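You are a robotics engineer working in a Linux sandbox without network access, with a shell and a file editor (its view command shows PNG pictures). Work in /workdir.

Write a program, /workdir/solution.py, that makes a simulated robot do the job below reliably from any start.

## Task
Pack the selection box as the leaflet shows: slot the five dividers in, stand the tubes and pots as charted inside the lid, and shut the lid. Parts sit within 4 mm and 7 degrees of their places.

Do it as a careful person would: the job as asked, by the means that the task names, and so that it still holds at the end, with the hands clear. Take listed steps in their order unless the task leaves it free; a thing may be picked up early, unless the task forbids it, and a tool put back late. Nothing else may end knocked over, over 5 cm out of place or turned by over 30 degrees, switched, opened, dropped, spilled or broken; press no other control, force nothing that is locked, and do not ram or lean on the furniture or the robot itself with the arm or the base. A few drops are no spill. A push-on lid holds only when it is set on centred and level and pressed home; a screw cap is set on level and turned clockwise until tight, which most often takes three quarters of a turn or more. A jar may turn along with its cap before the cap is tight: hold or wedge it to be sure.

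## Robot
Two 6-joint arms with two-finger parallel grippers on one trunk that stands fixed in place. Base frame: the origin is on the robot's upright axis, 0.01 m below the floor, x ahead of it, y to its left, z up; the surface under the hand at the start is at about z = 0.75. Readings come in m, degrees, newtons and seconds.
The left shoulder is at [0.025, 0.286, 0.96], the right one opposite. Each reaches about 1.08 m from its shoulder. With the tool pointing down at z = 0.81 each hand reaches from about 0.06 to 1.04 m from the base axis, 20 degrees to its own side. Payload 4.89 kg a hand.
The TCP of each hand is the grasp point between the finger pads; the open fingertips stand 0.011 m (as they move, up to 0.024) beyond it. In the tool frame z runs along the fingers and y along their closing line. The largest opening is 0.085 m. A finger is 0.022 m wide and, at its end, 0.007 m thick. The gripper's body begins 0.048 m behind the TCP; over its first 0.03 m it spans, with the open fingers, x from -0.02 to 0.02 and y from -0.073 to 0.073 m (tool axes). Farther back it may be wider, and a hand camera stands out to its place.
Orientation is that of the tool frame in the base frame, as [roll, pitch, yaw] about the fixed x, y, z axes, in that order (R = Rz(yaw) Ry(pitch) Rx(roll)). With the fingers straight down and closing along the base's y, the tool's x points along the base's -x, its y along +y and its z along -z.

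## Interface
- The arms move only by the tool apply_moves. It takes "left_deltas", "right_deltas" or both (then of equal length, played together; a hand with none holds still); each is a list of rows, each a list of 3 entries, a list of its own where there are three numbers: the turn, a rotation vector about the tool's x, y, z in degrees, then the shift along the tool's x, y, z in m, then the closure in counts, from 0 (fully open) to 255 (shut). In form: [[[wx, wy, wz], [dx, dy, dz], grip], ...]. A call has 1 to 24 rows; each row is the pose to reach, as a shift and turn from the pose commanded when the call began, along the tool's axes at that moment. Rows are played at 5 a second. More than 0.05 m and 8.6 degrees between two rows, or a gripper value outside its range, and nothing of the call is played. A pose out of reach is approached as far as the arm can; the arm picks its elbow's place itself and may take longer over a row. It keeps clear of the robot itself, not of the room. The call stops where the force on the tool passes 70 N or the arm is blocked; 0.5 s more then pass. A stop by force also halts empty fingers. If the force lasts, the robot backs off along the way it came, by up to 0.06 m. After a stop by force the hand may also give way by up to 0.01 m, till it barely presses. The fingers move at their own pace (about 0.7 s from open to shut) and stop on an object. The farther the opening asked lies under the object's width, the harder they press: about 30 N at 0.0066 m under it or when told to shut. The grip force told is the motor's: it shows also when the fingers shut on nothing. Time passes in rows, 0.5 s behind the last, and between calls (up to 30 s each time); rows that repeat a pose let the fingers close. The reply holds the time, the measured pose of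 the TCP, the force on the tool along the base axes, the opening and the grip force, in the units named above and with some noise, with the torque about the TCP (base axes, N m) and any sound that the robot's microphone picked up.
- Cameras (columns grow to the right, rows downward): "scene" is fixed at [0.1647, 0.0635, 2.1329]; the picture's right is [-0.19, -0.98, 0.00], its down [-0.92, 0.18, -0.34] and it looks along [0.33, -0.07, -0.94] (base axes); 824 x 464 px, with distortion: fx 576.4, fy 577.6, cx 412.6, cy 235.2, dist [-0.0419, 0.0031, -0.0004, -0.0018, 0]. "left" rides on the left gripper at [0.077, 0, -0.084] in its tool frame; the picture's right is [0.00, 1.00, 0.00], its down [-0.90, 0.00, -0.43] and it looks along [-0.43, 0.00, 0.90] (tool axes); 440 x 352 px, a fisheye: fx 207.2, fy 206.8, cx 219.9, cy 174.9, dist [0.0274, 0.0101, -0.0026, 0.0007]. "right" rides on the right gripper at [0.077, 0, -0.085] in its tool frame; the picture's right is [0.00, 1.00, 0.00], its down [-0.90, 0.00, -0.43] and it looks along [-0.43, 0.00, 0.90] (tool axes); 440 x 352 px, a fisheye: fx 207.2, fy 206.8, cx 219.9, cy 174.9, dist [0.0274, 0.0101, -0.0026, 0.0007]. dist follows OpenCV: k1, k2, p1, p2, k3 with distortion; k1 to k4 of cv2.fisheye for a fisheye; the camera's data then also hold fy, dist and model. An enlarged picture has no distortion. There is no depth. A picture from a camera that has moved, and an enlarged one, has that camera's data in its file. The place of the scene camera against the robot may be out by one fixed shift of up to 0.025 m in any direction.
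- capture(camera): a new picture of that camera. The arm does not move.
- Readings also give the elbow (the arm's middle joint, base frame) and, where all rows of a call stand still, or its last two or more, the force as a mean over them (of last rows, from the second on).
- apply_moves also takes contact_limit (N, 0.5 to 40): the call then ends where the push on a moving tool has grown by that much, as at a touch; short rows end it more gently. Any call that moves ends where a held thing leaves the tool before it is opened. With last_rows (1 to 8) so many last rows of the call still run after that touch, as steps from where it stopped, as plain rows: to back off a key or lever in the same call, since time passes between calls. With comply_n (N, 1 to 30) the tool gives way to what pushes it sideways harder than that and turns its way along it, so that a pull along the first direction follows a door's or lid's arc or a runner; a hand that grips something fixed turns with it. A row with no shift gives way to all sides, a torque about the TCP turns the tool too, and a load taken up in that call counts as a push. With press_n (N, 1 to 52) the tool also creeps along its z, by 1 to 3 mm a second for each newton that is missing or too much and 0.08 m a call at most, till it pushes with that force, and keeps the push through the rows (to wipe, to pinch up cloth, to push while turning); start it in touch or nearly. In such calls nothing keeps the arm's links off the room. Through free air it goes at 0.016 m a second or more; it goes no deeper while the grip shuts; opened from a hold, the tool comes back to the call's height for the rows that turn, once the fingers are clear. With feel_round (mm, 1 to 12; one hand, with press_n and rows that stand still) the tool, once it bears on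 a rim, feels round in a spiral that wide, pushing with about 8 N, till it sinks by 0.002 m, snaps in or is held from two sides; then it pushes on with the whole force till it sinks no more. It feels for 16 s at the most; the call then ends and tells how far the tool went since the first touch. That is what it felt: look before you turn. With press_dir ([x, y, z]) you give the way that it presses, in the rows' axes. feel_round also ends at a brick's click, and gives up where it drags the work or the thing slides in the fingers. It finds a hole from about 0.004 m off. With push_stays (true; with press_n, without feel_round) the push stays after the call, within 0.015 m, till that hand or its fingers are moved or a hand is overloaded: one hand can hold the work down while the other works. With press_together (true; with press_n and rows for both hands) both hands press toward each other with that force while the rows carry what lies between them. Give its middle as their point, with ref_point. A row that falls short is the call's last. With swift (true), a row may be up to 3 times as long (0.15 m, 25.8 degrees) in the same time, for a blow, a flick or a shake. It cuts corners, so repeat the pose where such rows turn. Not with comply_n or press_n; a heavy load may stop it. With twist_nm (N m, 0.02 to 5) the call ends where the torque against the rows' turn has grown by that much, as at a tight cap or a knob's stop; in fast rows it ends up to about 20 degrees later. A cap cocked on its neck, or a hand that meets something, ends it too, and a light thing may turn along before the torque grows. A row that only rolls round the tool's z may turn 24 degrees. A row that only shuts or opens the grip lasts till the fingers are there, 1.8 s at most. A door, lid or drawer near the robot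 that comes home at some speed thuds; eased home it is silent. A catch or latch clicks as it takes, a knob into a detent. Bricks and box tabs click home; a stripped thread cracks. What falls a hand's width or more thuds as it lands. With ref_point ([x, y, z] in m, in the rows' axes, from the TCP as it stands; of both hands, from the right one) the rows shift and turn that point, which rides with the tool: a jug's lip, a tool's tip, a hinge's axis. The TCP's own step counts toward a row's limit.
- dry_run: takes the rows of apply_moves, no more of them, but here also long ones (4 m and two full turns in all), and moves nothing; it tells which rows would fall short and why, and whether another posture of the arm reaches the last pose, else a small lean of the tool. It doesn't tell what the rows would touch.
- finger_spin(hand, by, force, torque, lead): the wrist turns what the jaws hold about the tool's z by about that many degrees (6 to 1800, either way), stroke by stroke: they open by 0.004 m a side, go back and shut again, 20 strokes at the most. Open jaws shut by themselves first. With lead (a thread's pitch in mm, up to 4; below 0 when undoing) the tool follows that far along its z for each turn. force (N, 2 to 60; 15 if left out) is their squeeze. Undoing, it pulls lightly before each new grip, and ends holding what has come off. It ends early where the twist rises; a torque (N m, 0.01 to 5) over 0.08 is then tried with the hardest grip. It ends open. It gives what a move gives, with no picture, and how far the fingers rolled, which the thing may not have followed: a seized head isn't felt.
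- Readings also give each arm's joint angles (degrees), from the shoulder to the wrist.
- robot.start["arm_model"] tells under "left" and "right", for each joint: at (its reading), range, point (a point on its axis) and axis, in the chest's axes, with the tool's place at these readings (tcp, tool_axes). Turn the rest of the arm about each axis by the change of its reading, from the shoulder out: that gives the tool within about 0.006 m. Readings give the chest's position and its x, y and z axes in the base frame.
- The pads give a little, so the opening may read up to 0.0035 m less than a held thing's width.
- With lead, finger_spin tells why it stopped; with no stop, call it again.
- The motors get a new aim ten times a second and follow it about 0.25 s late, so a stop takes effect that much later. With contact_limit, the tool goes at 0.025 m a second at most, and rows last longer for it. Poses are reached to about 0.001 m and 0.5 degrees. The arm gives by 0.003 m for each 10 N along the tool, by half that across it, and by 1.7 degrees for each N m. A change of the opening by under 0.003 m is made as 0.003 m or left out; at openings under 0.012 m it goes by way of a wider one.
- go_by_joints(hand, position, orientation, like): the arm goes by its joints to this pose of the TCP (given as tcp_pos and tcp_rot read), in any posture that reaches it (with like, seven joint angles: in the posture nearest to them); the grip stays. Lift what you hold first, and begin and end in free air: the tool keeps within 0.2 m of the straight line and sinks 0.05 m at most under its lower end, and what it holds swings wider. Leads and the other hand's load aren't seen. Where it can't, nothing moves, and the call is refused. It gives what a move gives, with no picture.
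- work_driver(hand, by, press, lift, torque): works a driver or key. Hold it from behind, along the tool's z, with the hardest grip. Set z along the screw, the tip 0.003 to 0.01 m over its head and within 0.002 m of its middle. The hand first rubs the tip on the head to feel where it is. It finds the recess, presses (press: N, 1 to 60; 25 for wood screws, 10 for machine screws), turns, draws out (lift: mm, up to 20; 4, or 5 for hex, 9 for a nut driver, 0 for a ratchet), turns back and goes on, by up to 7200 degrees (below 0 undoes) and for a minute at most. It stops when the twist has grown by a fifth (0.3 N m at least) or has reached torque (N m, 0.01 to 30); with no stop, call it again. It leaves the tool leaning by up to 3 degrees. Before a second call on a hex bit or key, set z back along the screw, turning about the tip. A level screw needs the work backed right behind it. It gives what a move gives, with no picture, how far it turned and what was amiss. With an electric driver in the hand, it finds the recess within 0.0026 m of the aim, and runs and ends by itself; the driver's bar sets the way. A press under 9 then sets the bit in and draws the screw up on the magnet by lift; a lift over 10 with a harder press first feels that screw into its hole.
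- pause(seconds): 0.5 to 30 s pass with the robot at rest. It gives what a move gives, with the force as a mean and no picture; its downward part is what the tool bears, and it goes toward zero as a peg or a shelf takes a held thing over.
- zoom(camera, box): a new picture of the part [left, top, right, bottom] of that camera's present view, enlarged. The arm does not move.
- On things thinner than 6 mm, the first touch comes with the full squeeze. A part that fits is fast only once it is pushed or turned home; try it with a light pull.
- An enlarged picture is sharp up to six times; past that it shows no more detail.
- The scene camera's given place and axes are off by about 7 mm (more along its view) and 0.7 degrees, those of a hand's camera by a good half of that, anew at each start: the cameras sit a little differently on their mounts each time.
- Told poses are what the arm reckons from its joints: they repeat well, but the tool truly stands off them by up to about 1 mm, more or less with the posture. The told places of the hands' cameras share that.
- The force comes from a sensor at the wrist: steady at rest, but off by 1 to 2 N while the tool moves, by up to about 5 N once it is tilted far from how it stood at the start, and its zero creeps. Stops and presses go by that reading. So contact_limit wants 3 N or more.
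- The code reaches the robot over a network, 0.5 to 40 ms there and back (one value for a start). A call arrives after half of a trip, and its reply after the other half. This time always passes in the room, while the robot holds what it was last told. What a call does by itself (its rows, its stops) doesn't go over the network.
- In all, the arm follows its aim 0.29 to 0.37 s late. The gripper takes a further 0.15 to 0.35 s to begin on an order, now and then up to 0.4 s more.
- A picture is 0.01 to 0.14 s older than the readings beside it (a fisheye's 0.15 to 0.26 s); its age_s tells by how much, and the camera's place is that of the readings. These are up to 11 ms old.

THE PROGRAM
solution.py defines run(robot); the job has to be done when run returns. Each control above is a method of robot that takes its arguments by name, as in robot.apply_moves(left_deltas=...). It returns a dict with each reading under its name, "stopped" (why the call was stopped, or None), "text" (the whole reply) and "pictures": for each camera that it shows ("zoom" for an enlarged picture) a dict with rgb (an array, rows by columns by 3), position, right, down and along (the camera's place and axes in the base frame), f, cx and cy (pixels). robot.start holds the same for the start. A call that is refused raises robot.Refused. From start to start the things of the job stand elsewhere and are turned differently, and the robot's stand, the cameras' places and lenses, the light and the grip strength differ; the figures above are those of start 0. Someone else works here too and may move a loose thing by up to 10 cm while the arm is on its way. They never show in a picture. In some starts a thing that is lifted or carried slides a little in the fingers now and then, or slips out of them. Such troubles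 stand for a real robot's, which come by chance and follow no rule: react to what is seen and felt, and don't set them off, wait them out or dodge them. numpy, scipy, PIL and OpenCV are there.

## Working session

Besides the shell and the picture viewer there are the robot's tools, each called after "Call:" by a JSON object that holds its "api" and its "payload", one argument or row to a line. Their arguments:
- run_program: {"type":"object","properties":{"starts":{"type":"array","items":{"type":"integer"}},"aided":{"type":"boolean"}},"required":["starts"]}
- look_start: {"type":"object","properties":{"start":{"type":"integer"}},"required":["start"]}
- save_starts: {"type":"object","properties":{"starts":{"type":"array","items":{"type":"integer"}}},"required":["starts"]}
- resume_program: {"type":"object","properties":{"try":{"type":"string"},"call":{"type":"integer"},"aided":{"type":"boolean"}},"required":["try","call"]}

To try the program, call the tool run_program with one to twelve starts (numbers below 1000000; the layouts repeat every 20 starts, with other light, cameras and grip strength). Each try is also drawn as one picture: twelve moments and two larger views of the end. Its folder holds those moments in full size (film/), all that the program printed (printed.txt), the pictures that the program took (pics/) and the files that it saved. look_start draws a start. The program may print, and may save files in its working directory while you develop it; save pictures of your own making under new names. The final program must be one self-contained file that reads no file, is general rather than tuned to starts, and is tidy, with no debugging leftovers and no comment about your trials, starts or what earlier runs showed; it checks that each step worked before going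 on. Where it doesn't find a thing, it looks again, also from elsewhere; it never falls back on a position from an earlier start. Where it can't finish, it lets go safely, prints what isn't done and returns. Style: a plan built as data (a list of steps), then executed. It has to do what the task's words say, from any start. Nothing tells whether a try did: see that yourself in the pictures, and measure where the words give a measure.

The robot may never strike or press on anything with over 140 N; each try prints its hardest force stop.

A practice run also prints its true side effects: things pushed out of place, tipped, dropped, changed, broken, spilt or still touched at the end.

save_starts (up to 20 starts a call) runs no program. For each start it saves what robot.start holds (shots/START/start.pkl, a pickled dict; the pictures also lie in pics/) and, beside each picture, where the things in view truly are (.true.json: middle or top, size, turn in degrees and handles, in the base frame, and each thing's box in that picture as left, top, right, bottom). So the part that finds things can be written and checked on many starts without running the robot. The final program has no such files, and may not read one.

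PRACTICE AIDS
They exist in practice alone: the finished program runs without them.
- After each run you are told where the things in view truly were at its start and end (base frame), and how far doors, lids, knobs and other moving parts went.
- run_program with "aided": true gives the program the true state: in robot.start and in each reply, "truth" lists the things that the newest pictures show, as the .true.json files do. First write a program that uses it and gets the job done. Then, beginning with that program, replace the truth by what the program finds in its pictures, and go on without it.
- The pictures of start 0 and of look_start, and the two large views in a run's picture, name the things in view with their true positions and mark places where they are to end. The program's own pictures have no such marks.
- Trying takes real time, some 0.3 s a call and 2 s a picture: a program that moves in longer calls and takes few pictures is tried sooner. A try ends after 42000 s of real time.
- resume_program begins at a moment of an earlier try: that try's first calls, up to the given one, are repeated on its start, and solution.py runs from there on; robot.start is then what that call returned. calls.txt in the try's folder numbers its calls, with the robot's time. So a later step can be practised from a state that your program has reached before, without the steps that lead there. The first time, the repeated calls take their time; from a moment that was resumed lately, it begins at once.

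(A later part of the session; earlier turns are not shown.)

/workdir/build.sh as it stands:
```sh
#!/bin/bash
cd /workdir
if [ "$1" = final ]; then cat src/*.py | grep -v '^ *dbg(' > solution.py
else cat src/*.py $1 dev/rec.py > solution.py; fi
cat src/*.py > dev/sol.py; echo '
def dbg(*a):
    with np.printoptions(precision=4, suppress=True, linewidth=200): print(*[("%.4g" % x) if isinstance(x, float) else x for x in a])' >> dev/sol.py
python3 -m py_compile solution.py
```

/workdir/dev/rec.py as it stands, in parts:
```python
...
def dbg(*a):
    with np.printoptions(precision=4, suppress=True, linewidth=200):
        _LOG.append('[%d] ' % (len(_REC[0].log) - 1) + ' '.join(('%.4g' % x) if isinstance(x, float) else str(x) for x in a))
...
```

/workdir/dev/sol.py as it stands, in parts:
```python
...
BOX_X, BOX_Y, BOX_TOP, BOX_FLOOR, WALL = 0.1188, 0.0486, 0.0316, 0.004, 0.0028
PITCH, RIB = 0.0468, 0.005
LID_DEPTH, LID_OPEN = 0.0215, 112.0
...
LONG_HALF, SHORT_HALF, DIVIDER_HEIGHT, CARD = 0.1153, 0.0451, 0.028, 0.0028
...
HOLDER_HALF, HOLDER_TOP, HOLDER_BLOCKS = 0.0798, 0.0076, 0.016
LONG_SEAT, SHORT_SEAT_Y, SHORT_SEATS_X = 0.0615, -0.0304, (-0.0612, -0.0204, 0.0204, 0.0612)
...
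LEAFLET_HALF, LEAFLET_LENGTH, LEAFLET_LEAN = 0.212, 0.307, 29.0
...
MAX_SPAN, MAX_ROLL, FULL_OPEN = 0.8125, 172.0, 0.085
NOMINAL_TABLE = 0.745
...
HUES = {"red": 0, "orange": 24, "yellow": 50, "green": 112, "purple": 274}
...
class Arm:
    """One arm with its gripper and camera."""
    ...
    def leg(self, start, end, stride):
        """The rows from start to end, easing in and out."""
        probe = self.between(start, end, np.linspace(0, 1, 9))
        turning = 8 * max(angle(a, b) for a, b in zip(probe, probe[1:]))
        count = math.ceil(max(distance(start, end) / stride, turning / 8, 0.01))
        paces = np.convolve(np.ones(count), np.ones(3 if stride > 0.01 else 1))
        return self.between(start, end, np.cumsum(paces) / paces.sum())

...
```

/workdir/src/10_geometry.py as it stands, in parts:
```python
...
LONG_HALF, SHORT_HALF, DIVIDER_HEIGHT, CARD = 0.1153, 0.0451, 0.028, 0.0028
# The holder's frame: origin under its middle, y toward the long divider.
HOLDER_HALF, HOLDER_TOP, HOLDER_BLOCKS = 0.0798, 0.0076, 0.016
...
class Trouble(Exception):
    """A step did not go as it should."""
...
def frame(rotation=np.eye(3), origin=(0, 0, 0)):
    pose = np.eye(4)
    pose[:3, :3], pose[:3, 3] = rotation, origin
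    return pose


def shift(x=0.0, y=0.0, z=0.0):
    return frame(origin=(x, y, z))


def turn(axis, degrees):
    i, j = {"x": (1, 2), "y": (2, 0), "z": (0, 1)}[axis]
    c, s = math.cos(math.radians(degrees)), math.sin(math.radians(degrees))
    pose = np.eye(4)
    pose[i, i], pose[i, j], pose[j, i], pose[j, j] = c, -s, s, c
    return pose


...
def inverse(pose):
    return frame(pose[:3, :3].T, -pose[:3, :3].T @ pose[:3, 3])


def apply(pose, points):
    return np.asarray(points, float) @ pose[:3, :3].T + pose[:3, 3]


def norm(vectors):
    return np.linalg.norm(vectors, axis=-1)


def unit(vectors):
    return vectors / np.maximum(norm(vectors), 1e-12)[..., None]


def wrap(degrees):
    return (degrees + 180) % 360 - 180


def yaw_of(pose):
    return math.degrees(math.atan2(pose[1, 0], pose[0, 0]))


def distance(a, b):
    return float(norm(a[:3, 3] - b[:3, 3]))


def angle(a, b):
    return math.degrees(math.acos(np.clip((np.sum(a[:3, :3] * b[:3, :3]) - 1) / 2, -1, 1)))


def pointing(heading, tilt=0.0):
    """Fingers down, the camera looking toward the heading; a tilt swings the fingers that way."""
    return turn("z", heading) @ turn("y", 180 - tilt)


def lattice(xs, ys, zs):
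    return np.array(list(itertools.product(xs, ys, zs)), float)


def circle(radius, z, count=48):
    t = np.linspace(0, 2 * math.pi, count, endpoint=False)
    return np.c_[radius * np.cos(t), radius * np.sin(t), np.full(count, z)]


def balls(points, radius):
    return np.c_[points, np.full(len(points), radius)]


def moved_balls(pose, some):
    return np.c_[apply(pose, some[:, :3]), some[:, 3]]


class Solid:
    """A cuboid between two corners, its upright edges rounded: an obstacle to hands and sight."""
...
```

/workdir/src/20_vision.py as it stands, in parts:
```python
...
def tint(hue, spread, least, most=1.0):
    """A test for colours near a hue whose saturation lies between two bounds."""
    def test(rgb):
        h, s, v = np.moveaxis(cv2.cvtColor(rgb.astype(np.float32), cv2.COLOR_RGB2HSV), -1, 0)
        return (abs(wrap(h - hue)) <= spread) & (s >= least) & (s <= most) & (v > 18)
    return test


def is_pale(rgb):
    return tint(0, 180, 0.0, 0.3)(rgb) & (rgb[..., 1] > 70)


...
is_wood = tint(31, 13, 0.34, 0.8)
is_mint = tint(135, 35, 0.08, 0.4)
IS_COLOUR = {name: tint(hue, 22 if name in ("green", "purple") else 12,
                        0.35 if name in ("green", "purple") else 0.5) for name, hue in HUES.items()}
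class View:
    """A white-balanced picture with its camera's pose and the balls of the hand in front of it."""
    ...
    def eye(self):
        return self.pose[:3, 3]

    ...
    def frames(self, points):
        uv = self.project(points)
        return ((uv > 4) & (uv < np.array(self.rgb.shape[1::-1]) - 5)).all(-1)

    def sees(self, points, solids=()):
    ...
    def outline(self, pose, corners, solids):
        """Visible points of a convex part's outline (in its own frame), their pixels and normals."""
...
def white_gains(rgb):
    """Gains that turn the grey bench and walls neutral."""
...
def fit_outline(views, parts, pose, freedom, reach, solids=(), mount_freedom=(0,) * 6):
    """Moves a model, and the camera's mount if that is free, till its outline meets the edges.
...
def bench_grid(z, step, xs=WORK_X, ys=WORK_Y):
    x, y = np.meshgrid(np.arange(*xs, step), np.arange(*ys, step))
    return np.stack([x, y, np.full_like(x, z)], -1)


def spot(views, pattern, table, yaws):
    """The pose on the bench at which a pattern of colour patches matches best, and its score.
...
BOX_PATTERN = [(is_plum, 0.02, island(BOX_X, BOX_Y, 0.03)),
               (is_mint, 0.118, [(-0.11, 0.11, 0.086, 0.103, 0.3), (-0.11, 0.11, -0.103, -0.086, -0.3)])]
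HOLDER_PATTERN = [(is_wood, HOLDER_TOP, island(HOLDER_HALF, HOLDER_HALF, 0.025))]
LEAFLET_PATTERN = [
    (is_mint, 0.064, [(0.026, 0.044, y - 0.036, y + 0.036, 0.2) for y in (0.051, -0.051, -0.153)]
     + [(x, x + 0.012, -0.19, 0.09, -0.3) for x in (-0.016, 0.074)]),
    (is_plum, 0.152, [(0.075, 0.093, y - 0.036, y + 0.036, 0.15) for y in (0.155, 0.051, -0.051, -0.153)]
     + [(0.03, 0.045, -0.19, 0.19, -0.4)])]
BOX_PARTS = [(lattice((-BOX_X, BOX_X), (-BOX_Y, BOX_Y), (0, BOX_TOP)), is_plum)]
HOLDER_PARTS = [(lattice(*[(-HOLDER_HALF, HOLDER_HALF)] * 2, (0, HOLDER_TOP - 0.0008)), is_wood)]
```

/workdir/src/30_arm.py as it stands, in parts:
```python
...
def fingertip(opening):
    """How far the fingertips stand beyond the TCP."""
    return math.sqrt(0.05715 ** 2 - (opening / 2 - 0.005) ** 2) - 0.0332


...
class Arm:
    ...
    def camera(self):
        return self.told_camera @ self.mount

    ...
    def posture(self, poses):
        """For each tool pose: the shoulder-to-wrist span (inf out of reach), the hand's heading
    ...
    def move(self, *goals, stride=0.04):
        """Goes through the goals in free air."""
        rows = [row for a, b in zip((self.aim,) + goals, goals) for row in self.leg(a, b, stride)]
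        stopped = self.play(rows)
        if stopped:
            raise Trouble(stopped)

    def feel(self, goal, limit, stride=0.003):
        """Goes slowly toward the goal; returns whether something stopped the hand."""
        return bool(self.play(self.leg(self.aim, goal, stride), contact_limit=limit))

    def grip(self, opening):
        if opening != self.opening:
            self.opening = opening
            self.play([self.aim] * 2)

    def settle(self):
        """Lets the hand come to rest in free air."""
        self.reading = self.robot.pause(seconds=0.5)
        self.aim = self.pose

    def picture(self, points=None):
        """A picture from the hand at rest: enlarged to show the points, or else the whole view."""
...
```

```bash
cd /workdir; cat > src/40_parts.py <<'E'


# ---------------------------------------------------------------- parts

def pinch(x, z, tilt, width):
    """The tool's pose in a part's frame with the fingertips' lowest corner at height z."""
    drop = 0.0075 * abs(math.sin(math.radians(tilt))) + 0.0035 * (1 - math.cos(math.radians(tilt)))
    return shift(x, 0, z + drop) @ pointing(0, tilt) @ shift(z=-fingertip(width))


class Divider:
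    width, height, yaws = CARD, DIVIDER_HEIGHT, (0, 180)
    pick_openings, release_opening = (0.022,), 0.013

    def __init__(self, name, half):
        self.name, self.half, self.pose, self.packed = name, half, None, False
        faces = (-CARD / 2, CARD / 2)
        self.outline = [(np.vstack([lattice((-half, half), faces, (0.004, self.height - 0.004)),
                                    lattice((0.002 - half, half - 0.002), faces, (0, self.height))]), is_card)]
        along = np.linspace(0.002 - half, half - 0.002, int(half / 0.006))
        self.balls = balls(lattice(along, [0], (0.002, self.height - 0.002)), 0.002)

    def solid(self):
        return Solid(self.pose, (-self.half, -CARD / 2, 0), (self.half, CARD / 2, self.height))

    def grasps(self):
        """(cost, tool pose in the part's frame). A short divider is held beside its notch."""
        offsets = (0,) if self.half == LONG_HALF else (-0.022, -0.017, 0.017, 0.022)
        return [(abs(tilt) / 15 + 30 * abs(x), pinch(x, 0.014, tilt, CARD))
                for x in offsets for tilt in (0, 7, -7, 14, -14, 22, -22, 30, -30)]


class Sweet:
    """A tube or a pot; its frame's origin is in the middle of its foot."""
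    yaws = range(0, 360, 15)

    def __init__(self, kind, colour):
        self.name, self.kind, self.colour = f"{colour} {kind}", kind, colour
        self.pose, self.packed = None, False
        self.radius, self.height = (0.0145, 0.044) if kind == "tube" else (0.0165, 0.043)
        r, h = self.radius, self.height
        self.width, self.release_opening = 2 * r, 2 * r + 0.006
        self.pick_openings = (2 * r + 0.026, 2 * r + 0.012)
        cap = [circle(r, h - 0.0075), circle(r, h - 0.0008), circle(r - 0.0008, h)]
        if kind == "tube":
            self.outline = [(np.vstack(cap), IS_COLOUR[colour]), (circle(0.009, h), is_pale)]
        else:
            self.outline = [(np.vstack(cap + [circle(0.0139, 0)]), IS_COLOUR[colour])]
        self.balls = np.vstack([balls(circle(r - 0.003, z, 8), 0.003) for z in (0.003, h / 2, h - 0.003)])

    def solid(self):
        r = self.radius
        return Solid(self.pose, (-r, -r, 0), (r, r, self.height), r)

    def grasps(self):
        """(cost, tool pose in the part's frame). In the box the fingers stay over the dividers."""
        return [(abs(tilt) / 15, pinch(0.003 * np.sign(tilt), DIVIDER_HEIGHT + 0.003, tilt, self.width))
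                for tilt in (0, 8, -8, 16, -16, 24, -24, 32, 38, 44)]


def cap_candidates(view, height):
    """Places at which the view shows something like a cap: (kind, colour, point)."""
    step = 0.0015
    coarse = bench_grid(height, 0.02).reshape(-1, 3)
    shown = coarse[view.frames(coarse)]
    if len(shown) < 2:
        return
    low, high = shown.min(0) - 0.03, shown.max(0) + 0.03
    grid = bench_grid(height, step, (low[0], high[0]), (low[1], high[1]))
    colours = view.colours(grid)
    radii = norm(bench_grid(0, 1, (-17, 18), (-17, 18))) * step

    def fill(mask, inner, outer):
        ring = (radii >= inner) & (radii <= outer)
        return cv2.filter2D(mask.astype(np.float32), -1, ring / ring.sum())

    pale = fill(is_pale(colours), 0, 0.006)
    for colour, test in IS_COLOUR.items():
        mask = test(colours)
        spill = fill(mask, 0.019, 0.025)
        for kind, score, least in (("pot", fill(mask, 0, 0.0145), 0.88),
                                   ("tube", np.minimum(fill(mask, 0.0102, 0.0135), pale), 0.65)):
            count, labels = cv2.connectedComponents(((score > least) & (spill < 0.5)).astype(np.uint8))
            for label in range(1, count):
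                blob = labels == label
                yield kind, colour, grid[blob][(score - spill)[blob].argmax()]
E
cat > src/50_bench.py <<'E'


# ---------------------------------------------------------------- the bench and ways across it

class Bench:
    """What is known of the things on the bench, and how the arms get about between them."""

    def __init__(self, robot):
        self.arms = [Arm(robot, "left"), Arm(robot, "right")]
        self.table, self.box, self.holder, self.leaflet = NOMINAL_TABLE, None, None, None
        self.lid_angle = LID_OPEN
        self.dividers = [Divider("long divider", LONG_HALF)]
        self.dividers += [Divider("short divider", SHORT_HALF) for _ in SHORT_SEATS_X]
        self.sweets = {(kind, colour): Sweet(kind, colour) for kind in ("tube", "pot") for colour in HUES}
        self.parts = self.dividers + list(self.sweets.values())

    def set_box(self, pose):
        for part in self.parts:
            if part.packed:
                part.pose = pose @ inverse(self.box) @ part.pose
        self.box = pose

    def lid(self, opened):
        """The lid's frame: origin on the hinge, the free edge toward -y, the top toward z."""
        return self.box @ shift(0, BOX_Y, BOX_TOP) @ turn("x", -opened)

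    def lid_solid(self):
        return Solid(self.lid(self.lid_angle), (-BOX_X, -2 * BOX_Y, 0), (BOX_X, 0, LID_DEPTH))

    def solids(self, *without):
        """All obstacles but the named fixtures and the given parts."""
        found = {"table": [Solid(np.eye(4), (-1, -2, 0), (2, 2, self.table))]}
        if self.box is None or self.leaflet is None:
            found["unknown"] = [Solid(np.eye(4), (0.8 if self.box is not None else 0.3, -2, 0),
                                      (2, 2, self.table + 0.27))]
        if self.box is not None:
            found["lid"] = [self.lid_solid()]
            found["box"] = [Solid(self.box @ turn("z", yaw), low, (BOX_X, BOX_Y, BOX_TOP)) for yaw in (0, 180)
                            for low in ((BOX_X - WALL - RIB, -BOX_Y, 0), (-BOX_X, BOX_Y - WALL - RIB, 0))]
        if self.holder is not None:
            found["holder"] = [Solid(self.holder, (-HOLDER_HALF, -HOLDER_HALF, 0),
                                     (HOLDER_HALF, HOLDER_HALF, HOLDER_BLOCKS))]
        if self.leaflet is not None:
            found["leaflet"] = [Solid(self.leaflet @ turn("y", LEAFLET_LEAN), (0, -LEAFLET_HALF, 0),
                                      (0.15, LEAFLET_HALF, LEAFLET_LENGTH))]
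        held = [arm.load for arm in self.arms]
        found.update({part: [part.solid()] for part in self.parts if part.pose is not None and part not in held})
        return [solid for key, some in found.items() if key not in without for solid in some]

    def screens(self, *without):
        return self.solids("unknown", "table", "holder", *without)

    def clearance(self, arm, poses, body, solids):
        """For each tool pose, the least gap from the arm to an obstacle (-1 out of reach)."""
        poses = np.asarray(poses)
        span, _, links = arm.posture(poses)
        gaps, ok = np.full(len(poses), -1.0), np.isfinite(span)
        hand = body[:, :3] @ poses[ok, :3, :3].transpose(0, 2, 1) + poses[ok, None, :3, 3]
        centres = np.concatenate([hand, links[ok]], 1)
        radii = np.r_[body[:, 3], np.full(links.shape[1], 0.052)]
        gaps[ok] = np.min([(solid.gap(centres) - radii).min(1) for solid in solids], 0)
        return gaps

    def raised(self, arm, pose, height):
        """The pose lifted to a height over the bench, drawn in as far as the reach needs."""
        inward = unit((arm.shoulder - pose[:3, 3]) * (1, 1, 0))
        rise = max(0.0, self.table + height - pose[2, 3])
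        options = [shift(*inward * pull) @ shift(z=rise) @ pose for pull in np.arange(0, 0.25, 0.015)]
        return options[int(np.argmax(arm.posture(options)[0] < MAX_SPAN - 0.006))]

    def routes(self, arm, goal):
        yield []
        heights = (0.13, 0.16, 0.19, 0.22, 0.26, 0.31, 0.36)
        for height in heights:
            yield [self.raised(arm, pose, height) for pose in (arm.aim, goal)]
        for height in heights:
            ends = [self.raised(arm, pose, height) for pose in (arm.aim, goal)]
            middle = (0.55, 0.2 * arm.side, self.table + height)
            yield [ends[0]] + [frame(pose[:3, :3], middle) for pose in ends] + [ends[1]]

    def travel(self, arm, goal):
        """Takes the hand to the goal by the lowest way that is clear."""
        body, solids, start = arm.body(), self.solids(), arm.aim
        end_gaps = self.clearance(arm, [start, goal], body, solids)
        best = (-0.012, None)
        for vias in self.routes(arm, goal):
            stops = [start] + vias + [goal]
            stops = [b for a, b in zip(stops, stops[1:]) if distance(a, b) > 1e-4 or angle(a, b) > 0.02]
            if not stops:
                return
            rows = np.array([row for a, b in zip([start] + stops, stops) for row in arm.leg(a, b, 0.02)])
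            wanted = np.min([np.minimum(0.025, gap + 0.15 * norm(rows[:, :3, 3] - end[:3, 3])) - 0.002
                             for gap, end in zip(end_gaps, (start, goal))], 0)
            gaps = self.clearance(arm, rows, body, solids)
            slack = (gaps - wanted).min()
            if slack > best[0] and (gaps >= np.minimum(wanted, 0.003)).all():
                best = (slack, stops)
            if slack >= 0:
                break
        if best[1] is None:
            raise Trouble(f"no clear way for the {arm.name} hand")
        arm.move(*best[1])

    def park(self, arm):
        rest = shift(0.33, 0.64 * arm.side, NOMINAL_TABLE + 0.34) @ pointing(30 * arm.side)
        if distance(arm.aim, rest) > 0.02:
            self.travel(arm, rest)

    def go(self, arm, goal):
        """Takes the hand to the goal, with the other arm out of the way."""
        self.park(self.other(arm))
        self.travel(arm, goal)

    def other(self, arm):
        return self.arms[1 - self.arms.index(arm)]

    def viewpoints(self, arm, points, ranges, screens):
        """Clear poses from which to look at the points: (tool pose, slant of the view, which show)."""
        middle, options = (points.min(0) + points.max(0)) / 2, []
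        for heading, tilt, slant, far in itertools.product(range(0, 360, 30), (-25, 0, 18, 35), (8, 22), ranges):
            sight = apply(turn("y", -slant), (0, 0, far)) + arm.camera[:3, 3]
            options.append((shift(*middle) @ pointing(heading, tilt) @ shift(*-sight), abs(tilt + slant)))
        body, poses = arm.body(), [pose for pose, _ in options]
        clear = self.clearance(arm, poses, body, self.solids()) > 0.04
        clear &= arm.posture(poses)[0] < MAX_SPAN - 0.008
        for pose, slant in itertools.compress(options, clear):
            arm.lens.pose, arm.lens.screen = pose @ arm.camera, moved_balls(pose, body[:-1])
            yield pose, slant, arm.lens.sees(points, screens)

    def look_at(self, points, ranges, arms=None, weights=None, without=(), slant=0):
        """Brings the best placed camera to where it sees most of the points; returns arm and view."""
        weights = np.ones(len(points)) if weights is None else weights
        choices = [(10 * (1 - weights[seen].sum() / weights.sum()) + abs(view_slant - slant) / 40
                    + distance(arm.aim, pose) + angle(arm.aim, pose) / 200, arm, pose)
                   for arm in arms or self.arms
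                   for pose, view_slant, seen in self.viewpoints(arm, points, ranges, self.screens(*without))]
        if not choices:
            raise Trouble("no camera can be brought there")
        _, arm, pose = min(choices, key=lambda choice: choice[0])
        self.go(arm, pose)
        return arm, arm.picture(surround(points, 0.025))


def surround(points, margin):
    return (np.asarray(points)[:, None] + circle(margin, 0, 8)).reshape(-1, 3)
E
cat > src/60_survey.py <<'E'


# ---------------------------------------------------------------- finding things

class Survey(Bench):
    """Finds the things and keeps track of them."""

    def __init__(self, robot):
        super().__init__(robot)
        self.robot, self.chart = robot, {}
        self.overviews = [View(p, white_gains(p["rgb"])) for p in robot.start["pictures"].values()]

    def overview(self, arm, x, y):
        self.go(arm, shift(x, y, self.table + 0.36) @ pointing(0))
        return arm.picture()

    def search(self, name, pattern, yaws, least):
        """The rough pose of a fixture: from the last overviews, or else from new ones."""
        stands = [(arm, x, y * arm.side) for x, y in ((0.55, 0.1), (0.7, 0.3)) for arm in self.arms]
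        while True:
            if self.overviews:
                pose, score = spot(self.overviews, pattern, self.table, yaws)
                dbg('search', name, pose[:2, 3], yaw_of(pose), score)
                if score > least:
                    return pose
            if not stands:
                raise Trouble(f"the {name} is not to be seen")
            self.overviews = [self.overview(*stands.pop(0))]

    def fit_box(self, views, reach, height_error=0.0006, mount_freedom=(0,) * 6):
        fit = fit_outline(views, BOX_PARTS, self.box, (reach, reach, height_error, 0, 0, 500 * reach), reach,
                          self.screens("box", *self.dividers), mount_freedom)
        dbg('fit_box', apply(inverse(self.box), fit.pose[:3, 3]) * 1e3, wrap(yaw_of(fit.pose) - yaw_of(self.box)), fit.share, fit.count)
        return fit

    def box_points(self):
        return apply(self.box, lattice(np.linspace(-BOX_X, BOX_X, 5), (-BOX_Y, 0, BOX_Y - 0.006), [BOX_TOP]))

    def find_box(self):
        self.set_box(self.search("box", BOX_PATTERN, range(0, 360, 4), 0.5))
        if self.leaflet is None:
            self.leaflet = self.search("leaflet", LEAFLET_PATTERN, range(-45, 46, 3), 0.45)
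        _, view = self.look_at(surround(self.box_points(), 0.015), (0.33, 0.4), without=["box"])
        for reach in (0.03, 0.008):
            fit = self.fit_box([view], reach, 0.015)
            self.set_box(fit.pose)
        if fit.share < 0.6:
            self.overviews = []
            raise Trouble("the box is not where it seemed to be")
        self.table = self.box[2, 3]

    def calibrate(self, index):
        """Finds how a hand's camera truly sits, from unlike views of the box."""
        arm, views, used = self.arms[index], [], []
        options = [(pose, seen.mean() - slant / 400) for pose, slant, seen
                   in self.viewpoints(arm, self.box_points(), (0.28, 0.36), self.screens("box"))]
        for _ in range(5):
            pose, _ = max(options, key=lambda option: 150 * option[1] + min(
                [angle(option[0], p) + 60 * norm(option[0][:3, 2] - p[:3, 2]) for p in used], default=0))
            used.append(pose)
        headings = arm.posture(used + [arm.aim])[1]
        order = np.argsort(headings[:-1])
        for k in order if headings[-1] < headings[:-1].mean() else order[::-1]:
            self.go(arm, used[k])
            views.append(arm.picture(surround(apply(self.box, BOX_PARTS[0][0]), 0.025)))
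        fit = self.fit_box(views, 0.016, 0.01, (0.004,) * 3 + (0.5,) * 3)
        dbg('mount', fit.mount[:3, 3] * 1e3, Rotation.from_matrix(fit.mount[:3, :3]).as_rotvec(degrees=True), 'box', fit.pose[:3, 3], yaw_of(fit.pose))
        if fit.share < 0.6:
            self.overviews = []
            self.find_box()
            raise Trouble("the views of the box do not agree")
        arm.mount, self.table = fit.mount, fit.pose[2, 3]
        self.set_box(fit.pose)
        for view in views:
            view.pose = view.told @ arm.mount
            self.scan(view)

    def read_chart(self):
        """Reads which sweet goes where: rings are tubes and discs are pots."""
        cells = list(itertools.product((1, -1), range(-2, 3)))
        marks = np.array([(0.045 * column, -0.0535 - 0.0208 * row, LID_DEPTH - WALL) for row, column in cells])
        lid = self.lid(self.lid_angle)
        rim = [Solid(lid, (-BOX_X, y, 0), (BOX_X, y + WALL, LID_DEPTH)) for y in (-2 * BOX_Y, -WALL)]
        rim.append(Solid(lid, (-BOX_X, -2 * BOX_Y, LID_DEPTH), (BOX_X, 0, LID_DEPTH + 0.01)))
        rim += [Solid(lid, (x, -2 * BOX_Y, 0), (x + WALL, 0, LID_DEPTH)) for x in (-BOX_X, BOX_X - WALL)]
        _, view = self.look_at(apply(lid, surround(marks, 0.01)), (0.28, 0.36), screens=rim, slant=50)
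        for cell, mark in zip(cells, marks):
            ring, middle = (view.colours(apply(lid, mark + circle(r, 0))) for r in (0.01, 0.002))
            colour = max(HUES, key=lambda name: IS_COLOUR[name](ring).mean())
            self.chart[cell] = ("pot" if IS_COLOUR[colour](middle).mean() > 0.5 else "tube", colour)
            dbg('chart', cell, self.chart[cell], IS_COLOUR[colour](ring).mean(), IS_COLOUR[colour](middle).mean())
        if set(self.chart.values()) != set(self.sweets):
            raise Trouble("the chart could not be read")

    def seats(self):
        """Where the dividers stand in the holder, the long one first."""
        return [self.holder @ shift(0, LONG_SEAT, HOLDER_TOP)] + [
            self.holder @ shift(x, SHORT_SEAT_Y, HOLDER_TOP) @ turn("z", 90) for x in SHORT_SEATS_X]

    def fit_holder(self, view, reach):
        fit = fit_outline([view], HOLDER_PARTS, self.holder, (reach, reach, 0.0006, 0, 0, 600 * reach), reach,
                          self.screens())
        dbg('fit_holder', apply(inverse(self.holder), fit.pose[:3, 3]) * 1e3, wrap(yaw_of(fit.pose) - yaw_of(self.holder)), fit.share, fit.count)
        return fit

    def find_holder(self):
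        rough = self.search("divider holder", HOLDER_PATTERN, range(0, 90, 5), 0.3)
        points = apply(rough, lattice(*[np.linspace(-0.1, 0.1, 5)] * 2, [0.035]))
        _, view = self.look_at(points, (0.3, 0.38))
        self.holder = spot([view], HOLDER_PATTERN, self.table, range(0, 90, 3))[0]
        fit = self.fit_holder(view, 0.015)
        if fit.share < 0.5:
            self.holder, self.overviews = None, []
            raise Trouble("the divider holder is not where it seemed to be")

        def filled(yaw):
            self.holder = fit.pose @ turn("z", yaw)
            top = lattice(np.linspace(-0.04, 0.04, 30), [0], [DIVIDER_HEIGHT])
            return sum(is_pale(view.colours(apply(seat, top))).mean() for seat in self.seats())
        dbg('filled', [round(filled(y), 2) for y in range(0, 360, 90)])
        self.holder = fit.pose @ turn("z", max(range(0, 360, 90), key=filled))
        for divider, seat in zip(self.dividers, self.seats()):
            divider.pose = seat
        self.scan(view)

    def scan(self, view):
        """Updates the loose sweets from a view; returns those that it shows standing."""
        fits = {}
        for kind, colour, point in cap_candidates(view, self.table + 0.0435):
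            sweet = self.sweets[kind, colour]
            if sweet.packed or not view.sees([point], self.screens(*self.parts))[0]:
                continue
            fit = fit_outline([view], sweet.outline, shift(*point[:2], self.table),
                              (0.004, 0.004, 0.0005, 0, 0, 0), 0.005, self.screens(*self.parts))
            dbg('  cand', sweet.name, fit.pose[:3, 3], fit.share, fit.count)
            if fit.share > 0.5 and fit.count > (fits[sweet].count if sweet in fits else 60):
                fits[sweet] = fit
        for sweet, fit in fits.items():
            sweet.pose = fit.pose
        return list(fits)

    def find_sweets(self):
        """Looks over the bench, likely places first, till every sweet has been seen."""
        places = bench_grid(self.table + 0.04, 0.03, (0.36, 1.15), (-0.6, 0.6)).reshape(-1, 3)
        places = places[np.min([solid.gap(places) for solid in self.solids("table", *self.parts)], 0) > 0.01]
        odds = np.exp(-norm(places - self.box[:3, 3] - (0, -0.15, 0)) / 0.15)
        for _ in range(16):
            missing = [sweet.name for sweet in self.sweets.values() if sweet.pose is None]
            dbg('missing', missing)
            if not missing:
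                return
            near = norm(places[:, None] - places) < 0.17
            group = near[(near @ odds).argmax()]
            _, view = self.look_at(places[group], (0.33, 0.42), weights=odds[group])
            self.scan(view)
            shown = view.sees(surround(places, 0.015), self.screens(*self.parts)).reshape(len(places), -1)
            odds[shown.all(1)] *= 0.01
            odds[group] *= 0.5
        raise Trouble("not to be seen: " + ", ".join(missing))
E
python3 - <<'E'
s=open('src/50_bench.py').read()
s=s.replace("arms=None, weights=None, without=(), slant=0)","screens=None, arms=None, weights=None, slant=0)").replace("self.viewpoints(arm, points, ranges, self.screens(*without))]","self.viewpoints(arm, points, ranges, screens or self.screens())]")
open('src/50_bench.py','w').write(s)
s=open('src/60_survey.py').read()
s=s.replace('without=["box"]','self.screens("box")')
open('src/60_survey.py','w').write(s)
s=open('src/20_vision.py').read()
s=s.replace("is_mint =","is_card = tint(43, 20, 0.085, 0.34)\nis_mint =")
open('src/20_vision.py','w').write(s)
E
cat > src/70_pack.py <<'E'


# ---------------------------------------------------------------- packing

@dataclass
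class Stand:
    """How a hand comes down on a part, or on the part's place."""
    cost: float
    tool: np.ndarray       # the tool's pose in the frame of the part or place
    lift: np.ndarray       # from there to where the hand hovers
    opening: float

    def low(self, pose):
        return pose @ self.tool

    def high(self, pose):
        return shift(*self.lift) @ pose @ self.tool


class Packer(Survey):
    """Carries the parts to their places."""

    def stand(self, arm, part, pose, grasp, openings, rise, leans):
        """The best way to have the hand on a part that is at the pose, or None."""
        options = []
        for yaw, lean in itertools.product(part.yaws, leans):
            lift = (pose @ turn("z", yaw))[:3, :3] @ (rise * math.tan(math.radians(lean)), 0, rise)
            options.append(Stand(abs(lean) / 30, turn("z", yaw) @ grasp, lift, 0.0))
        ways = np.array([[shift(*k * o.lift) @ o.low(pose) for k in (0, 0.33, 0.67, 1)] for o in options])
        spans, headings, _ = arm.posture(ways.reshape(-1, 4, 4))
        spans = spans.reshape(len(options), -1).max(1)
        if not np.isfinite(spans).any():
            return None
        solids, best = self.solids(part), None
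        tall = self.solids(part, "table", "box", "holder", *self.dividers)
        for rank, opening in enumerate(openings):
            body = arm.body(opening)
            least, room = (self.clearance(arm, ways.reshape(-1, 4, 4), body, some).reshape(len(options), -1).min(1)
                           for some in (solids, tall))
            costs = (np.array([o.cost for o in options]) + rank + 0.02 / np.clip(room, 0.001, 0.025)
                     + 100 * np.maximum(spans - 0.8, 0) + abs(headings[::4]) / 300)
            costs[least < 0.0015] = np.inf
            k = int(costs.argmin())
            if costs[k] < (best.cost if best else np.inf):
                best = Stand(float(costs[k]), options[k].tool, options[k].lift, opening)
        return best

    def plan_carry(self, part, source, target, rise):
        """The best (cost, arm, pick stand, place stand) to carry a part in one grip, or None."""
        best = None
        leans = (0,) if isinstance(part, Divider) else (0, 15, -15)
        for (cost, grasp), arm in itertools.product(sorted(part.grasps(), key=lambda g: g[0]), self.arms):
            cost += 0.5 * distance(arm.aim, source)
            if best and cost + 1.6 > best[0]:
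                continue
            place = self.stand(arm, part, target, grasp, [part.release_opening], rise, (0,))
            pick = place and self.stand(arm, part, source, grasp, part.pick_openings, 0.05, leans)
            if pick and (best is None or cost + pick.cost + place.cost < best[0]):
                best = (cost + pick.cost + place.cost, arm, pick, place, grasp)
        return best

    def sight(self, arm, part):
        """Looks at a loose part from the hovering hand; returns whether it is still there."""
        before = part.pose
        if isinstance(part, Sweet):
            view = arm.picture(apply(before, circle(0.07, 0.03)))
            if part not in self.scan(view):
                part.pose = None
                return False
            return distance(before, part.pose) < 0.008
        view = arm.picture(np.vstack([apply(self.holder, HOLDER_PARTS[0][0]), apply(before, part.outline[0][0])]))
        fit = self.fit_holder(view, 0.005)
        if fit.share < 0.5:
            raise Trouble("holder moved")
        for divider in self.dividers:
            if not divider.packed:
                divider.pose = fit.pose @ inverse(self.holder) @ divider.pose
        self.holder = fit.pose
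        f = fit_outline([view], part.outline, part.pose, (0.002, 0.001, 0, 0, 0, 0.5), 0.003, self.screens(part))
        dbg('fit_div', apply(inverse(part.pose), f.pose[:3, 3]) * 1e3, wrap(yaw_of(f.pose) - yaw_of(part.pose)), f.share, f.count)
        return True

    def in_hand(self, arm, view):
        part = arm.load
        view.screen = moved_balls(arm.pose, arm.body(arm.width)[:-1])
        pose = arm.pose @ arm.hold
        f = fit_outline([view], part.outline, pose, (0.003, 0.0005, 0.003, 0.3, 3, 0.3 * isinstance(part, Divider)), 0.006)
        dbg('in_hand', part.name, apply(inverse(pose), f.pose[:3, 3]) * 1e3, Rotation.from_matrix((inverse(pose) @ f.pose)[:3, :3]).as_rotvec(degrees=True), f.share, f.count, 'mid', apply(pose, (0, 0, part.height / 2)))

    def carry(self, part, place):
        for _ in range(4):
            if part.pose is None:
                self.find_sweets()
            plan = self.plan_carry(part, part.pose, self.box @ place, 0.04 if isinstance(part, Divider) else 0.055)
            if plan is None:
                raise Trouble("no grip")
            cost, arm, pick, put, grasp = plan
            dbg('PLAN', part.name, arm.name, cost, 'tilt', angle(grasp, pointing(0)), grasp[0, 3], pick.cost, yaw_of(pick.low(part.pose)), pick.lift, pick.opening, put.cost, yaw_of(place @ put.tool))
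            arm.opening = pick.opening
            self.go(arm, pick.high(part.pose))
            if self.sight(arm, part):
                break
            dbg('MOVED', part.name)
        if arm.feel(pick.low(part.pose), 8, 0.005):
            arm.move(pick.high(part.pose))
            raise Trouble("touched")
        arm.grip(max(0.0, part.width - 0.008))
        dbg('gripped', arm.width, arm.reading[arm.name + '_finger_force'], arm.force)
        if abs(arm.width - part.width + 0.001) > 0.003:
            arm.grip(pick.opening)
            arm.move(pick.high(part.pose))
            raise Trouble("missed")
        arm.load, arm.hold = part, inverse(grasp)
        try:
            arm.move(pick.high(part.pose), stride=0.015)
            self.go(arm, put.high(self.box @ place))
            view = arm.picture(apply(self.box, BOX_PARTS[0][0]))
            fit = self.fit_box([view], 0.005)
            if fit.share < 0.5:
                dbg('BOX MOVED')
                raise Trouble("box moved")
            self.set_box(fit.pose)
            self.in_hand(arm, arm.picture(surround(apply(arm.pose @ arm.hold, part.balls[:, :3]), 0.015)))
            low = put.low(self.box @ place)
            arm.move(shift(z=0.034) @ low, stride=0.008)
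            arm.settle()
            dbg('hover err', (arm.pose[:3, 3] - low[:3, 3]) * 1e3, angle(arm.pose, low), arm.force)
            arm.feel(shift(z=-0.0015) @ low, 6)
            dbg('seat', (arm.pose[:3, 3] - low[:3, 3]) * 1e3, arm.force, arm.width)
            arm.grip(part.release_opening)
        except Trouble:
            dbg('LOST', arm.width, arm.pose[:3, 3])
            arm.picture()
            self.robot.capture(camera="scene")
            part.pose, part.packed = self.box @ place, True
            raise
        finally:
            arm.load = None
        part.pose, part.packed = self.box @ place, True
        arm.move(put.high(part.pose), stride=0.015)
E
cat > dev/e3.py <<'E'
def run(robot):
    p = Packer(robot)
    p.find_box(); p.calibrate(1); p.calibrate(0); p.find_holder()
    try: p.read_chart()
    except Trouble as e: print(e)
    p.find_sweets()
    steps = [(p.dividers[0], shift(z=BOX_FLOOR))] + [(p.dividers[1 + i], shift((i - 1.5) * PITCH, 0, BOX_FLOOR) @ turn('z', 90)) for i in range(4)]
    steps += [(p.sweets['tube', c], shift((i - 2) * PITCH, PITCH / 2, BOX_FLOOR)) for i, c in enumerate('green purple red orange yellow'.split())]
    steps += [(p.sweets['pot', c], shift((i - 2) * PITCH, -PITCH / 2, BOX_FLOOR)) for i, c in enumerate(HUES)]
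    for part, place in steps:
        try: p.carry(part, place)
        except Trouble as e: print(part.name, e)
    p.look_at(p.box_points(), (0.28, 0.35), p.screens('box', *p.parts))
    arm = p.arms[0]; arm.opening = 0
    def tip(y, z): return p.box @ shift(0, y, z) @ pointing(90) @ shift(z=-fingertip(0))
    p.go(arm, tip(0.13, 0.15)); arm.move(tip(0.13, 0.10))
    for y, z in ((0.1, 0.1), (0.07, 0.11), (0.04, 0.11), (0.01, 0.1), (-0.01, 0.09), (-0.025, 0.07), (-0.03, 0.058), (-0.03, 0.05)):
        arm.feel(tip(y, z), 15, 0.005); dbg('lid', y, z, arm.force, apply(inverse(p.box) @ arm.pose, (0, 0, fingertip(0)))); robot.capture(camera='scene')
    arm.move(tip(-0.03, 0.2)); arm.picture()
E
./build.sh dev/e3.py
```

```text
(no output)
```

Call:
{"api": "run_program", "payload": {
  "starts": [12],
  "aided": true
}}

```text
start 12: the program ran to its end; ended at 415 s after 232 calls; force stops 0; side effects: none; picture: runs/006_start12/film.png
truly, at the start (base frame, m): selection box middle [0.701, 0.163, 0.764], turned -83.0 degrees; long divider middle [0.689, 0.441, 0.77], turned -102.0 degrees; short divider middle [0.611, 0.52, 0.77], turned -12.0 degrees; short divider middle [0.603, 0.48, 0.77], turned -12.0 degrees; short divider middle [0.594, 0.44, 0.77], turned -12.0 degrees; short divider middle [0.586, 0.4, 0.77], turned -12.0 degrees; green straw tube middle [0.571, 0.101, 0.77], turned 5.0 degrees; purple straw tube middle [0.873, -0.082, 0.77], turned 37.0 degrees; red straw tube middle [0.816, 0.246, 0.77], turned -53.0 degrees; orange straw tube middle [0.607, -0.116, 0.77], turned -23.0 degrees; yellow straw tube middle [0.689, -0.155, 0.77], turned 166.0 degrees; red sherbet pot middle [0.511, 0.073, 0.769], turned 168.0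 degrees; orange sherbet pot middle [0.814, 0.0, 0.769], turned 157.0 degrees; yellow sherbet pot middle [0.739, 0.005, 0.769], turned -88.0 degrees; green sherbet pot middle [0.444, -0.081, 0.769], turned 128.0 degrees; purple sherbet pot middle [0.812, -0.137, 0.769], turned 172.0 degrees
truly, at the end (base frame, m): selection box middle [0.704, 0.163, 0.764], turned -83.0 degrees; long divider middle [0.721, 0.174, 0.768], turned 102.0 degrees; short divider middle [0.697, 0.213, 0.775], turned 12.0 degrees; short divider middle [0.702, 0.178, 0.782], turned -3.0 degrees; short divider middle [0.707, 0.138, 0.778], turned 6.0 degrees; short divider middle [0.712, 0.092, 0.772], turned 7.0 degrees; green straw tube middle [0.734, 0.261, 0.794], turned 25.0 degrees; purple straw tube middle [0.721, 0.211, 0.798], turned 11.0 degrees; red straw tube middle [0.816, 0.246, 0.77], turned -53.0 degrees; orange straw tube middle [0.607, -0.116, 0.77], turned -23.0 degrees; yellow straw tube middle [0.689, -0.155, 0.77], turned 166.0 degrees; red sherbet pot middle [0.511, 0.073, 0.769], turned 168.0 degrees; orange sherbet pot middle [0.814, 0.0, 0.769], turned 157.0 degrees; yellow sherbet pot middle [0.739, 0.005, 0.769], turned -88.0 degrees; green sherbet pot middle [0.444, -0.081, 0.769], turned 128.0 degrees; purple sherbet pot middle [0.812, -0.137, 0.769], turned 172.0 degrees
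long divider stopped in row 12 (left hand): the held thing left the tool; the commanded pose is now the measured one
Traceback (most recent call last):
  File "solution.py", line 1107, in run
    _run(rec)
    ~~~~^^^^^
  File "solution.py", line 1073, in run
    try: p.carry(part, place)
         ~~~~~~~^^^^^^^^^^^^^
  File "solution.py", line 1026, in carry
    if arm.feel(pick.low(part.pose), 8, 0.005):
                ~~~~~~~~^^^^^^^^^^^
  File "solution.py", line 936, in low
    return pose @ self.tool
           ~~~~~^~~~~~~~~~~
ValueError: matmul: Input operand 0 does not have enough dimensions (has 0, gufunc core with signature (n?,k),(k,m?)->(n?,m?) requires 1)
```

```bash
cd /workdir; cat > last.sh <<'E'
ls -dt /workdir/runs/*_start$1 | head -1
E
chmod +x last.sh; R=$(./last.sh 12); grep -v 'cand\|chart' $R/log.txt | cut -c1-170 | head -44; grep 'chart' $R/log.txt | cut -c10-60 | tr '\n' ' '; grep 'red tube' $R/log.txt; cat > tr.py <<'E'
import sys,pickle
L=pickle.load(open(sys.argv[1]+'/rec.pkl','rb'));a,b=int(sys.argv[2]),int(sys.argv[3]);key=sys.argv[4] if len(sys.argv)>4 else '~'
for i in range(a,min(b+1,len(L))):
    n,kw,r=L[i];h=[x for x in('left','right') if x+'_deltas' in kw or kw.get('camera')==x]
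    o=[i,n[:5]]
    if n=='apply_moves':
        h=h[0];o+=[h[0],len(kw[h+'_deltas']),r['time'],r[h+'_tcp_pos'],r[h+'_ft_force'],r[h+'_gripper_width'],r[h+'_finger_force']]+[(k,v) for k,v in r.items() if not k.startswith(('left','right','chest','text','time','truth','pict','stop'))]
    elif n=='pause': continue
    o+=[(t['centre'],t.get('yaw'),t.get('tilt'),t.get('now')) for t in r.get('truth') or [] if key in t['name']]
    print(*o)
E
python3 tr.py $R 56 76 'long'
```

```text
[0] search box [0.704 0.158] -84 0.7553
[0] search leaflet [0.904 0.19 ] 9 0.6298
[4] fit_box [-1.9835 -2.222   7.0193] 0.6308 1 160
[4] fit_box [-0.0022 -0.0005 -0.0008] 0.0002483 1 160
[21] fit_box [-2.6012  0.6207 -4.0203] 0.2896 0.9965 568
[21] mount [ 2.4635 -2.4841  3.3439] [-0.0875  0.1324  0.4549] box [0.7019 0.1624 0.748 ] -83.08
[38] fit_box [ 0.0405 -0.2447 -0.001 ] 0.02707 0.9762 781
[38] mount [ 1.5969 -2.4135  3.4795] [-0.1558  0.225  -0.2403] box [0.7017 0.1623 0.748 ] -83.05
[38] search divider holder [0.628 0.442] 80 0.6263
[43] fit_holder [-0.3967 -0.1937  0.4221] 0.0544 0.925 148
[43] filled [np.float64(1.7), np.float64(1.97), np.float64(4.93), np.float64(1.73)]
[47] missing ['red tube', 'orange tube', 'yellow tube', 'purple tube', 'orange pot', 'green pot', 'purple pot']
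[50] missing ['red tube', 'purple tube', 'green pot']
[53] missing ['red tube', 'purple tube', 'green pot']
[57] missing ['red tube', 'green pot']
[61] missing ['green pot']
[65] missing []
[65] PLAN long divider left 3.161 tilt 0 -2.919e-18 1.06 -101.9 [0.   0.   0.05] 0.022 1.838 180
[69] fit_holder [-0.0055  0.3819 -0.1393] 0.07565 0.9541 104
[69] fit_div [-0.2177  0.3519  0.    ] -0.06806 0.8 128
[71] gripped 0.0024 15.2 [-0.1 -1.2  1. ]
[74]    ! apply_moves stopped in row 12 (left hand): the held thing left the tool; the commanded pose is now the {}
[74] LOST 0 [0.7024 0.1626 0.9302]
[77] PLAN short divider left 2.377 tilt 0 -0.017 0.8396 168.1 [0.   0.   0.05] 0.022 0.8232 -90
[80] fit_holder [-0.1005 -0.8945  0.5044] -0.004311 0.9647 82
[80] fit_div [0.6068 0.2853 0.    ] -0.2381 1 160
[82] gripped 0.0024 15.5 [-0.3 -0.7  0.9]
[86] fit_box [-0.0181 -0.1206 -0.16  ] -0.04782 0.9474 108
[88] in_hand short divider [ 2.8614  0.3286 -2.1874] [-0.0503 -0.4942 -0.0898] 0.5316 42 mid [0.6957 0.2319 0.8136]
[90] hover err [-1.9281  0.819  24.9263] 0.8305 [ 0.6 -1.2  0.4]
[91]    ! apply_moves stopped in row 5 (left hand): the force on the tool changed by as much as was asked; the c {}
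[91] seat [-1.5281  0.719  19.6263] [-0.4 -0.7  1.7] 0.0024
[93] PLAN short divider left 2.308 tilt 0 -0.017 0.8396 168.1 [0.   0.   0.05] 0.022 0.823 -90
[96] fit_holder [ 0.1117  0.3262 -0.0161] 0.00783 0.978 89
[96] fit_div [0.3027 0.2187 0.    ] -0.0823 1 160
[98] gripped 0.0024 15.4 [-0.3 -0.8  0.8]
[102] fit_box [ 0.1653  0.4155 -0.0526] 0.01809 0.9457 122
[104] in_hand short divider [ 2.2977  0.0966 -2.9342] [ 0.0218 -1.4702 -0.2778] 0.8125 65 mid [0.6992 0.1863 0.8067]
[106] hover err [ 0.424   0.0005 33.4789] 0.3156 [ 0.  -0.5  0.5]
[107]    ! apply_moves stopped in row 8 (left hand): the force on the tool changed by as much as was asked; the c {}
[107] seat [ 0.524  -0.2995 19.0789] [ 0.4 -0.7  1.7] 0.0024
[109] PLAN short divider left 2.313 tilt 0 -0.017 0.8396 168.1 [0.   0.   0.05] 0.022 0.8231 -90
[112] fit_holder [-0.0188  0.2284 -0.3018] -0.06741 0.9828 114
[112] fit_div [ 0.4332 -0.0668  0.    ] -0.185 0.9875 158
t (1, -2) ('tube', 'green') 1 0 t (1, -1) ('tube', 'purple') 0.8542 0 t (1, 0) ('tube', 'red') 0.7708 0 t (1, 1) ('tube', 'orange') 0.8125 0 t (1, 2) ('tube', 'yellow') 0.6875 0 t (-1, -2) ('pot', 'red') 1 1 t (-1, -1) ('pot', 'orange') 1 1 t (-1, 0) ('pot', 'yellow') 1 1 t (-1, 1) ('pot', 'green') 1 1 t (-1, 2) ('pot', 'purple') 1 1 [47] missing ['red tube', 'orange tube', 'yellow tube', 'purple tube', 'orange pot', 'green pot', 'purple pot']
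[50] missing ['red tube', 'purple tube', 'green pot']
[53] missing ['red tube', 'purple tube', 'green pot']
[57] missing ['red tube', 'green pot']
[61]   cand red tube [0.8161 0.2451 0.7477] 1 320
[175] PLAN red tube left 6.895 tilt 24 0.006418 1.493 -165 [0.0129 0.0035 0.05  ] 0.055 3.446 120
[181] MOVED red tube
[181] missing ['red tube']
[184] missing ['red tube']
[187] missing ['red tube']
[191] missing ['red tube']
[195]   cand red tube [0.8161 0.2451 0.7477] 0.9281 297
[195] PLAN red tube left 6.672 tilt 24 0.006418 1.491 -165 [0.0129 0.0035 0.05  ] 0.055 3.446 120
[198] MOVED red tube
[198] missing ['red tube']
[201] missing ['red tube']
[204] missing ['red tube']
[208] missing ['red tube']
[212]   cand red tube [0.816  0.2451 0.7477] 0.9406 301
[212] PLAN red tube left 6.679 tilt 24 0.006418 1.499 -165 [0.0129 0.0035 0.05  ] 0.055 3.446 120
[215] MOVED red tube
[215] missing ['red tube']
[218] missing ['red tube']
[221] missing ['red tube']
[225] missing ['red tube']
[229]   cand red tube [0.8161 0.2454 0.7477] 0.9219 295
[229] PLAN red tube left 6.671 tilt 24 0.006418 1.49 -165 [0.0129 0.0035 0.05  ] 0.055 3.446 120
[232] MOVED red tube
57 zoom ([0.689, 0.441, 0.77], -102.0, 0, None)
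58 apply r 20 113.3 [0.33, -0.6405, 1.0844] [0.0, 0.3, 0.0] 0.0851 0.0 ([0.689, 0.441, 0.77], -102.0, 0, None)
59 apply l 18 117.5 [0.7848, 0.2276, 1.0337] [-0.7, 0.0, 0.7] 0.0851 0.1 ([0.689, 0.441, 0.77], -102.0, 0, None)
61 zoom ([0.689, 0.441, 0.77], -102.0, 0, None)
62 apply l 18 123.3 [0.3312, 0.6409, 1.0819] [0.4, -1.0, 0.6] 0.0851 0.0 ([0.689, 0.441, 0.77], -102.0, 0, None)
63 apply r 15 127.0 [0.5456, -0.2106, 1.1011] [0.5, -2.2, -1.8] 0.0851 0.1 ([0.689, 0.441, 0.77], -102.0, 0, None)
65 zoom ([0.689, 0.441, 0.77], -102.0, 0, None)
66 apply r 15 131.9 [0.3302, -0.6402, 1.0864] [0.1, 0.4, 0.0] 0.0851 0.1 ([0.689, 0.441, 0.77], -102.0, 0, None)
67 apply l 14 135.5 [0.69, 0.4408, 0.8434] [0.1, 0.4, 0.7] 0.0221 0.0 ([0.689, 0.441, 0.77], -102.0, 0, None)
69 zoom ([0.689, 0.441, 0.77], -102.0, 0, None)
70 apply l 10 139.3 [0.689, 0.4415, 0.7938] [0.5, -0.6, 0.7] 0.0221 0.0 ([0.689, 0.441, 0.77], -102.0, 0, None)
71 apply l 2 141.0 [0.689, 0.4414, 0.7935] [-0.1, -1.2, 1.0] 0.0024 15.2 ([0.689, 0.441, 0.77], -102.0, 1, None)
72 apply l 6 142.8 [0.6887, 0.4411, 0.8434] [-1.3, 0.4, 0.5] 0.0024 15.4 ([0.688, 0.441, 0.82], -102.0, 0, None)
73 apply l 17 147.0 [0.6958, 0.295, 0.9382] [0.3, -0.3, 0.7] 0.0024 15.1 ([0.696, 0.295, 0.915], 174.0, 0, None)
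74 apply l 16 149.8 [0.7024, 0.1626, 0.9302] [0.3, -0.3, 0.9] 0.0 17.2 ([0.702, 0.171, 0.78], 103.0, 7, None)
76 captu ([0.702, 0.171, 0.78], 103.0, 7, None)
```

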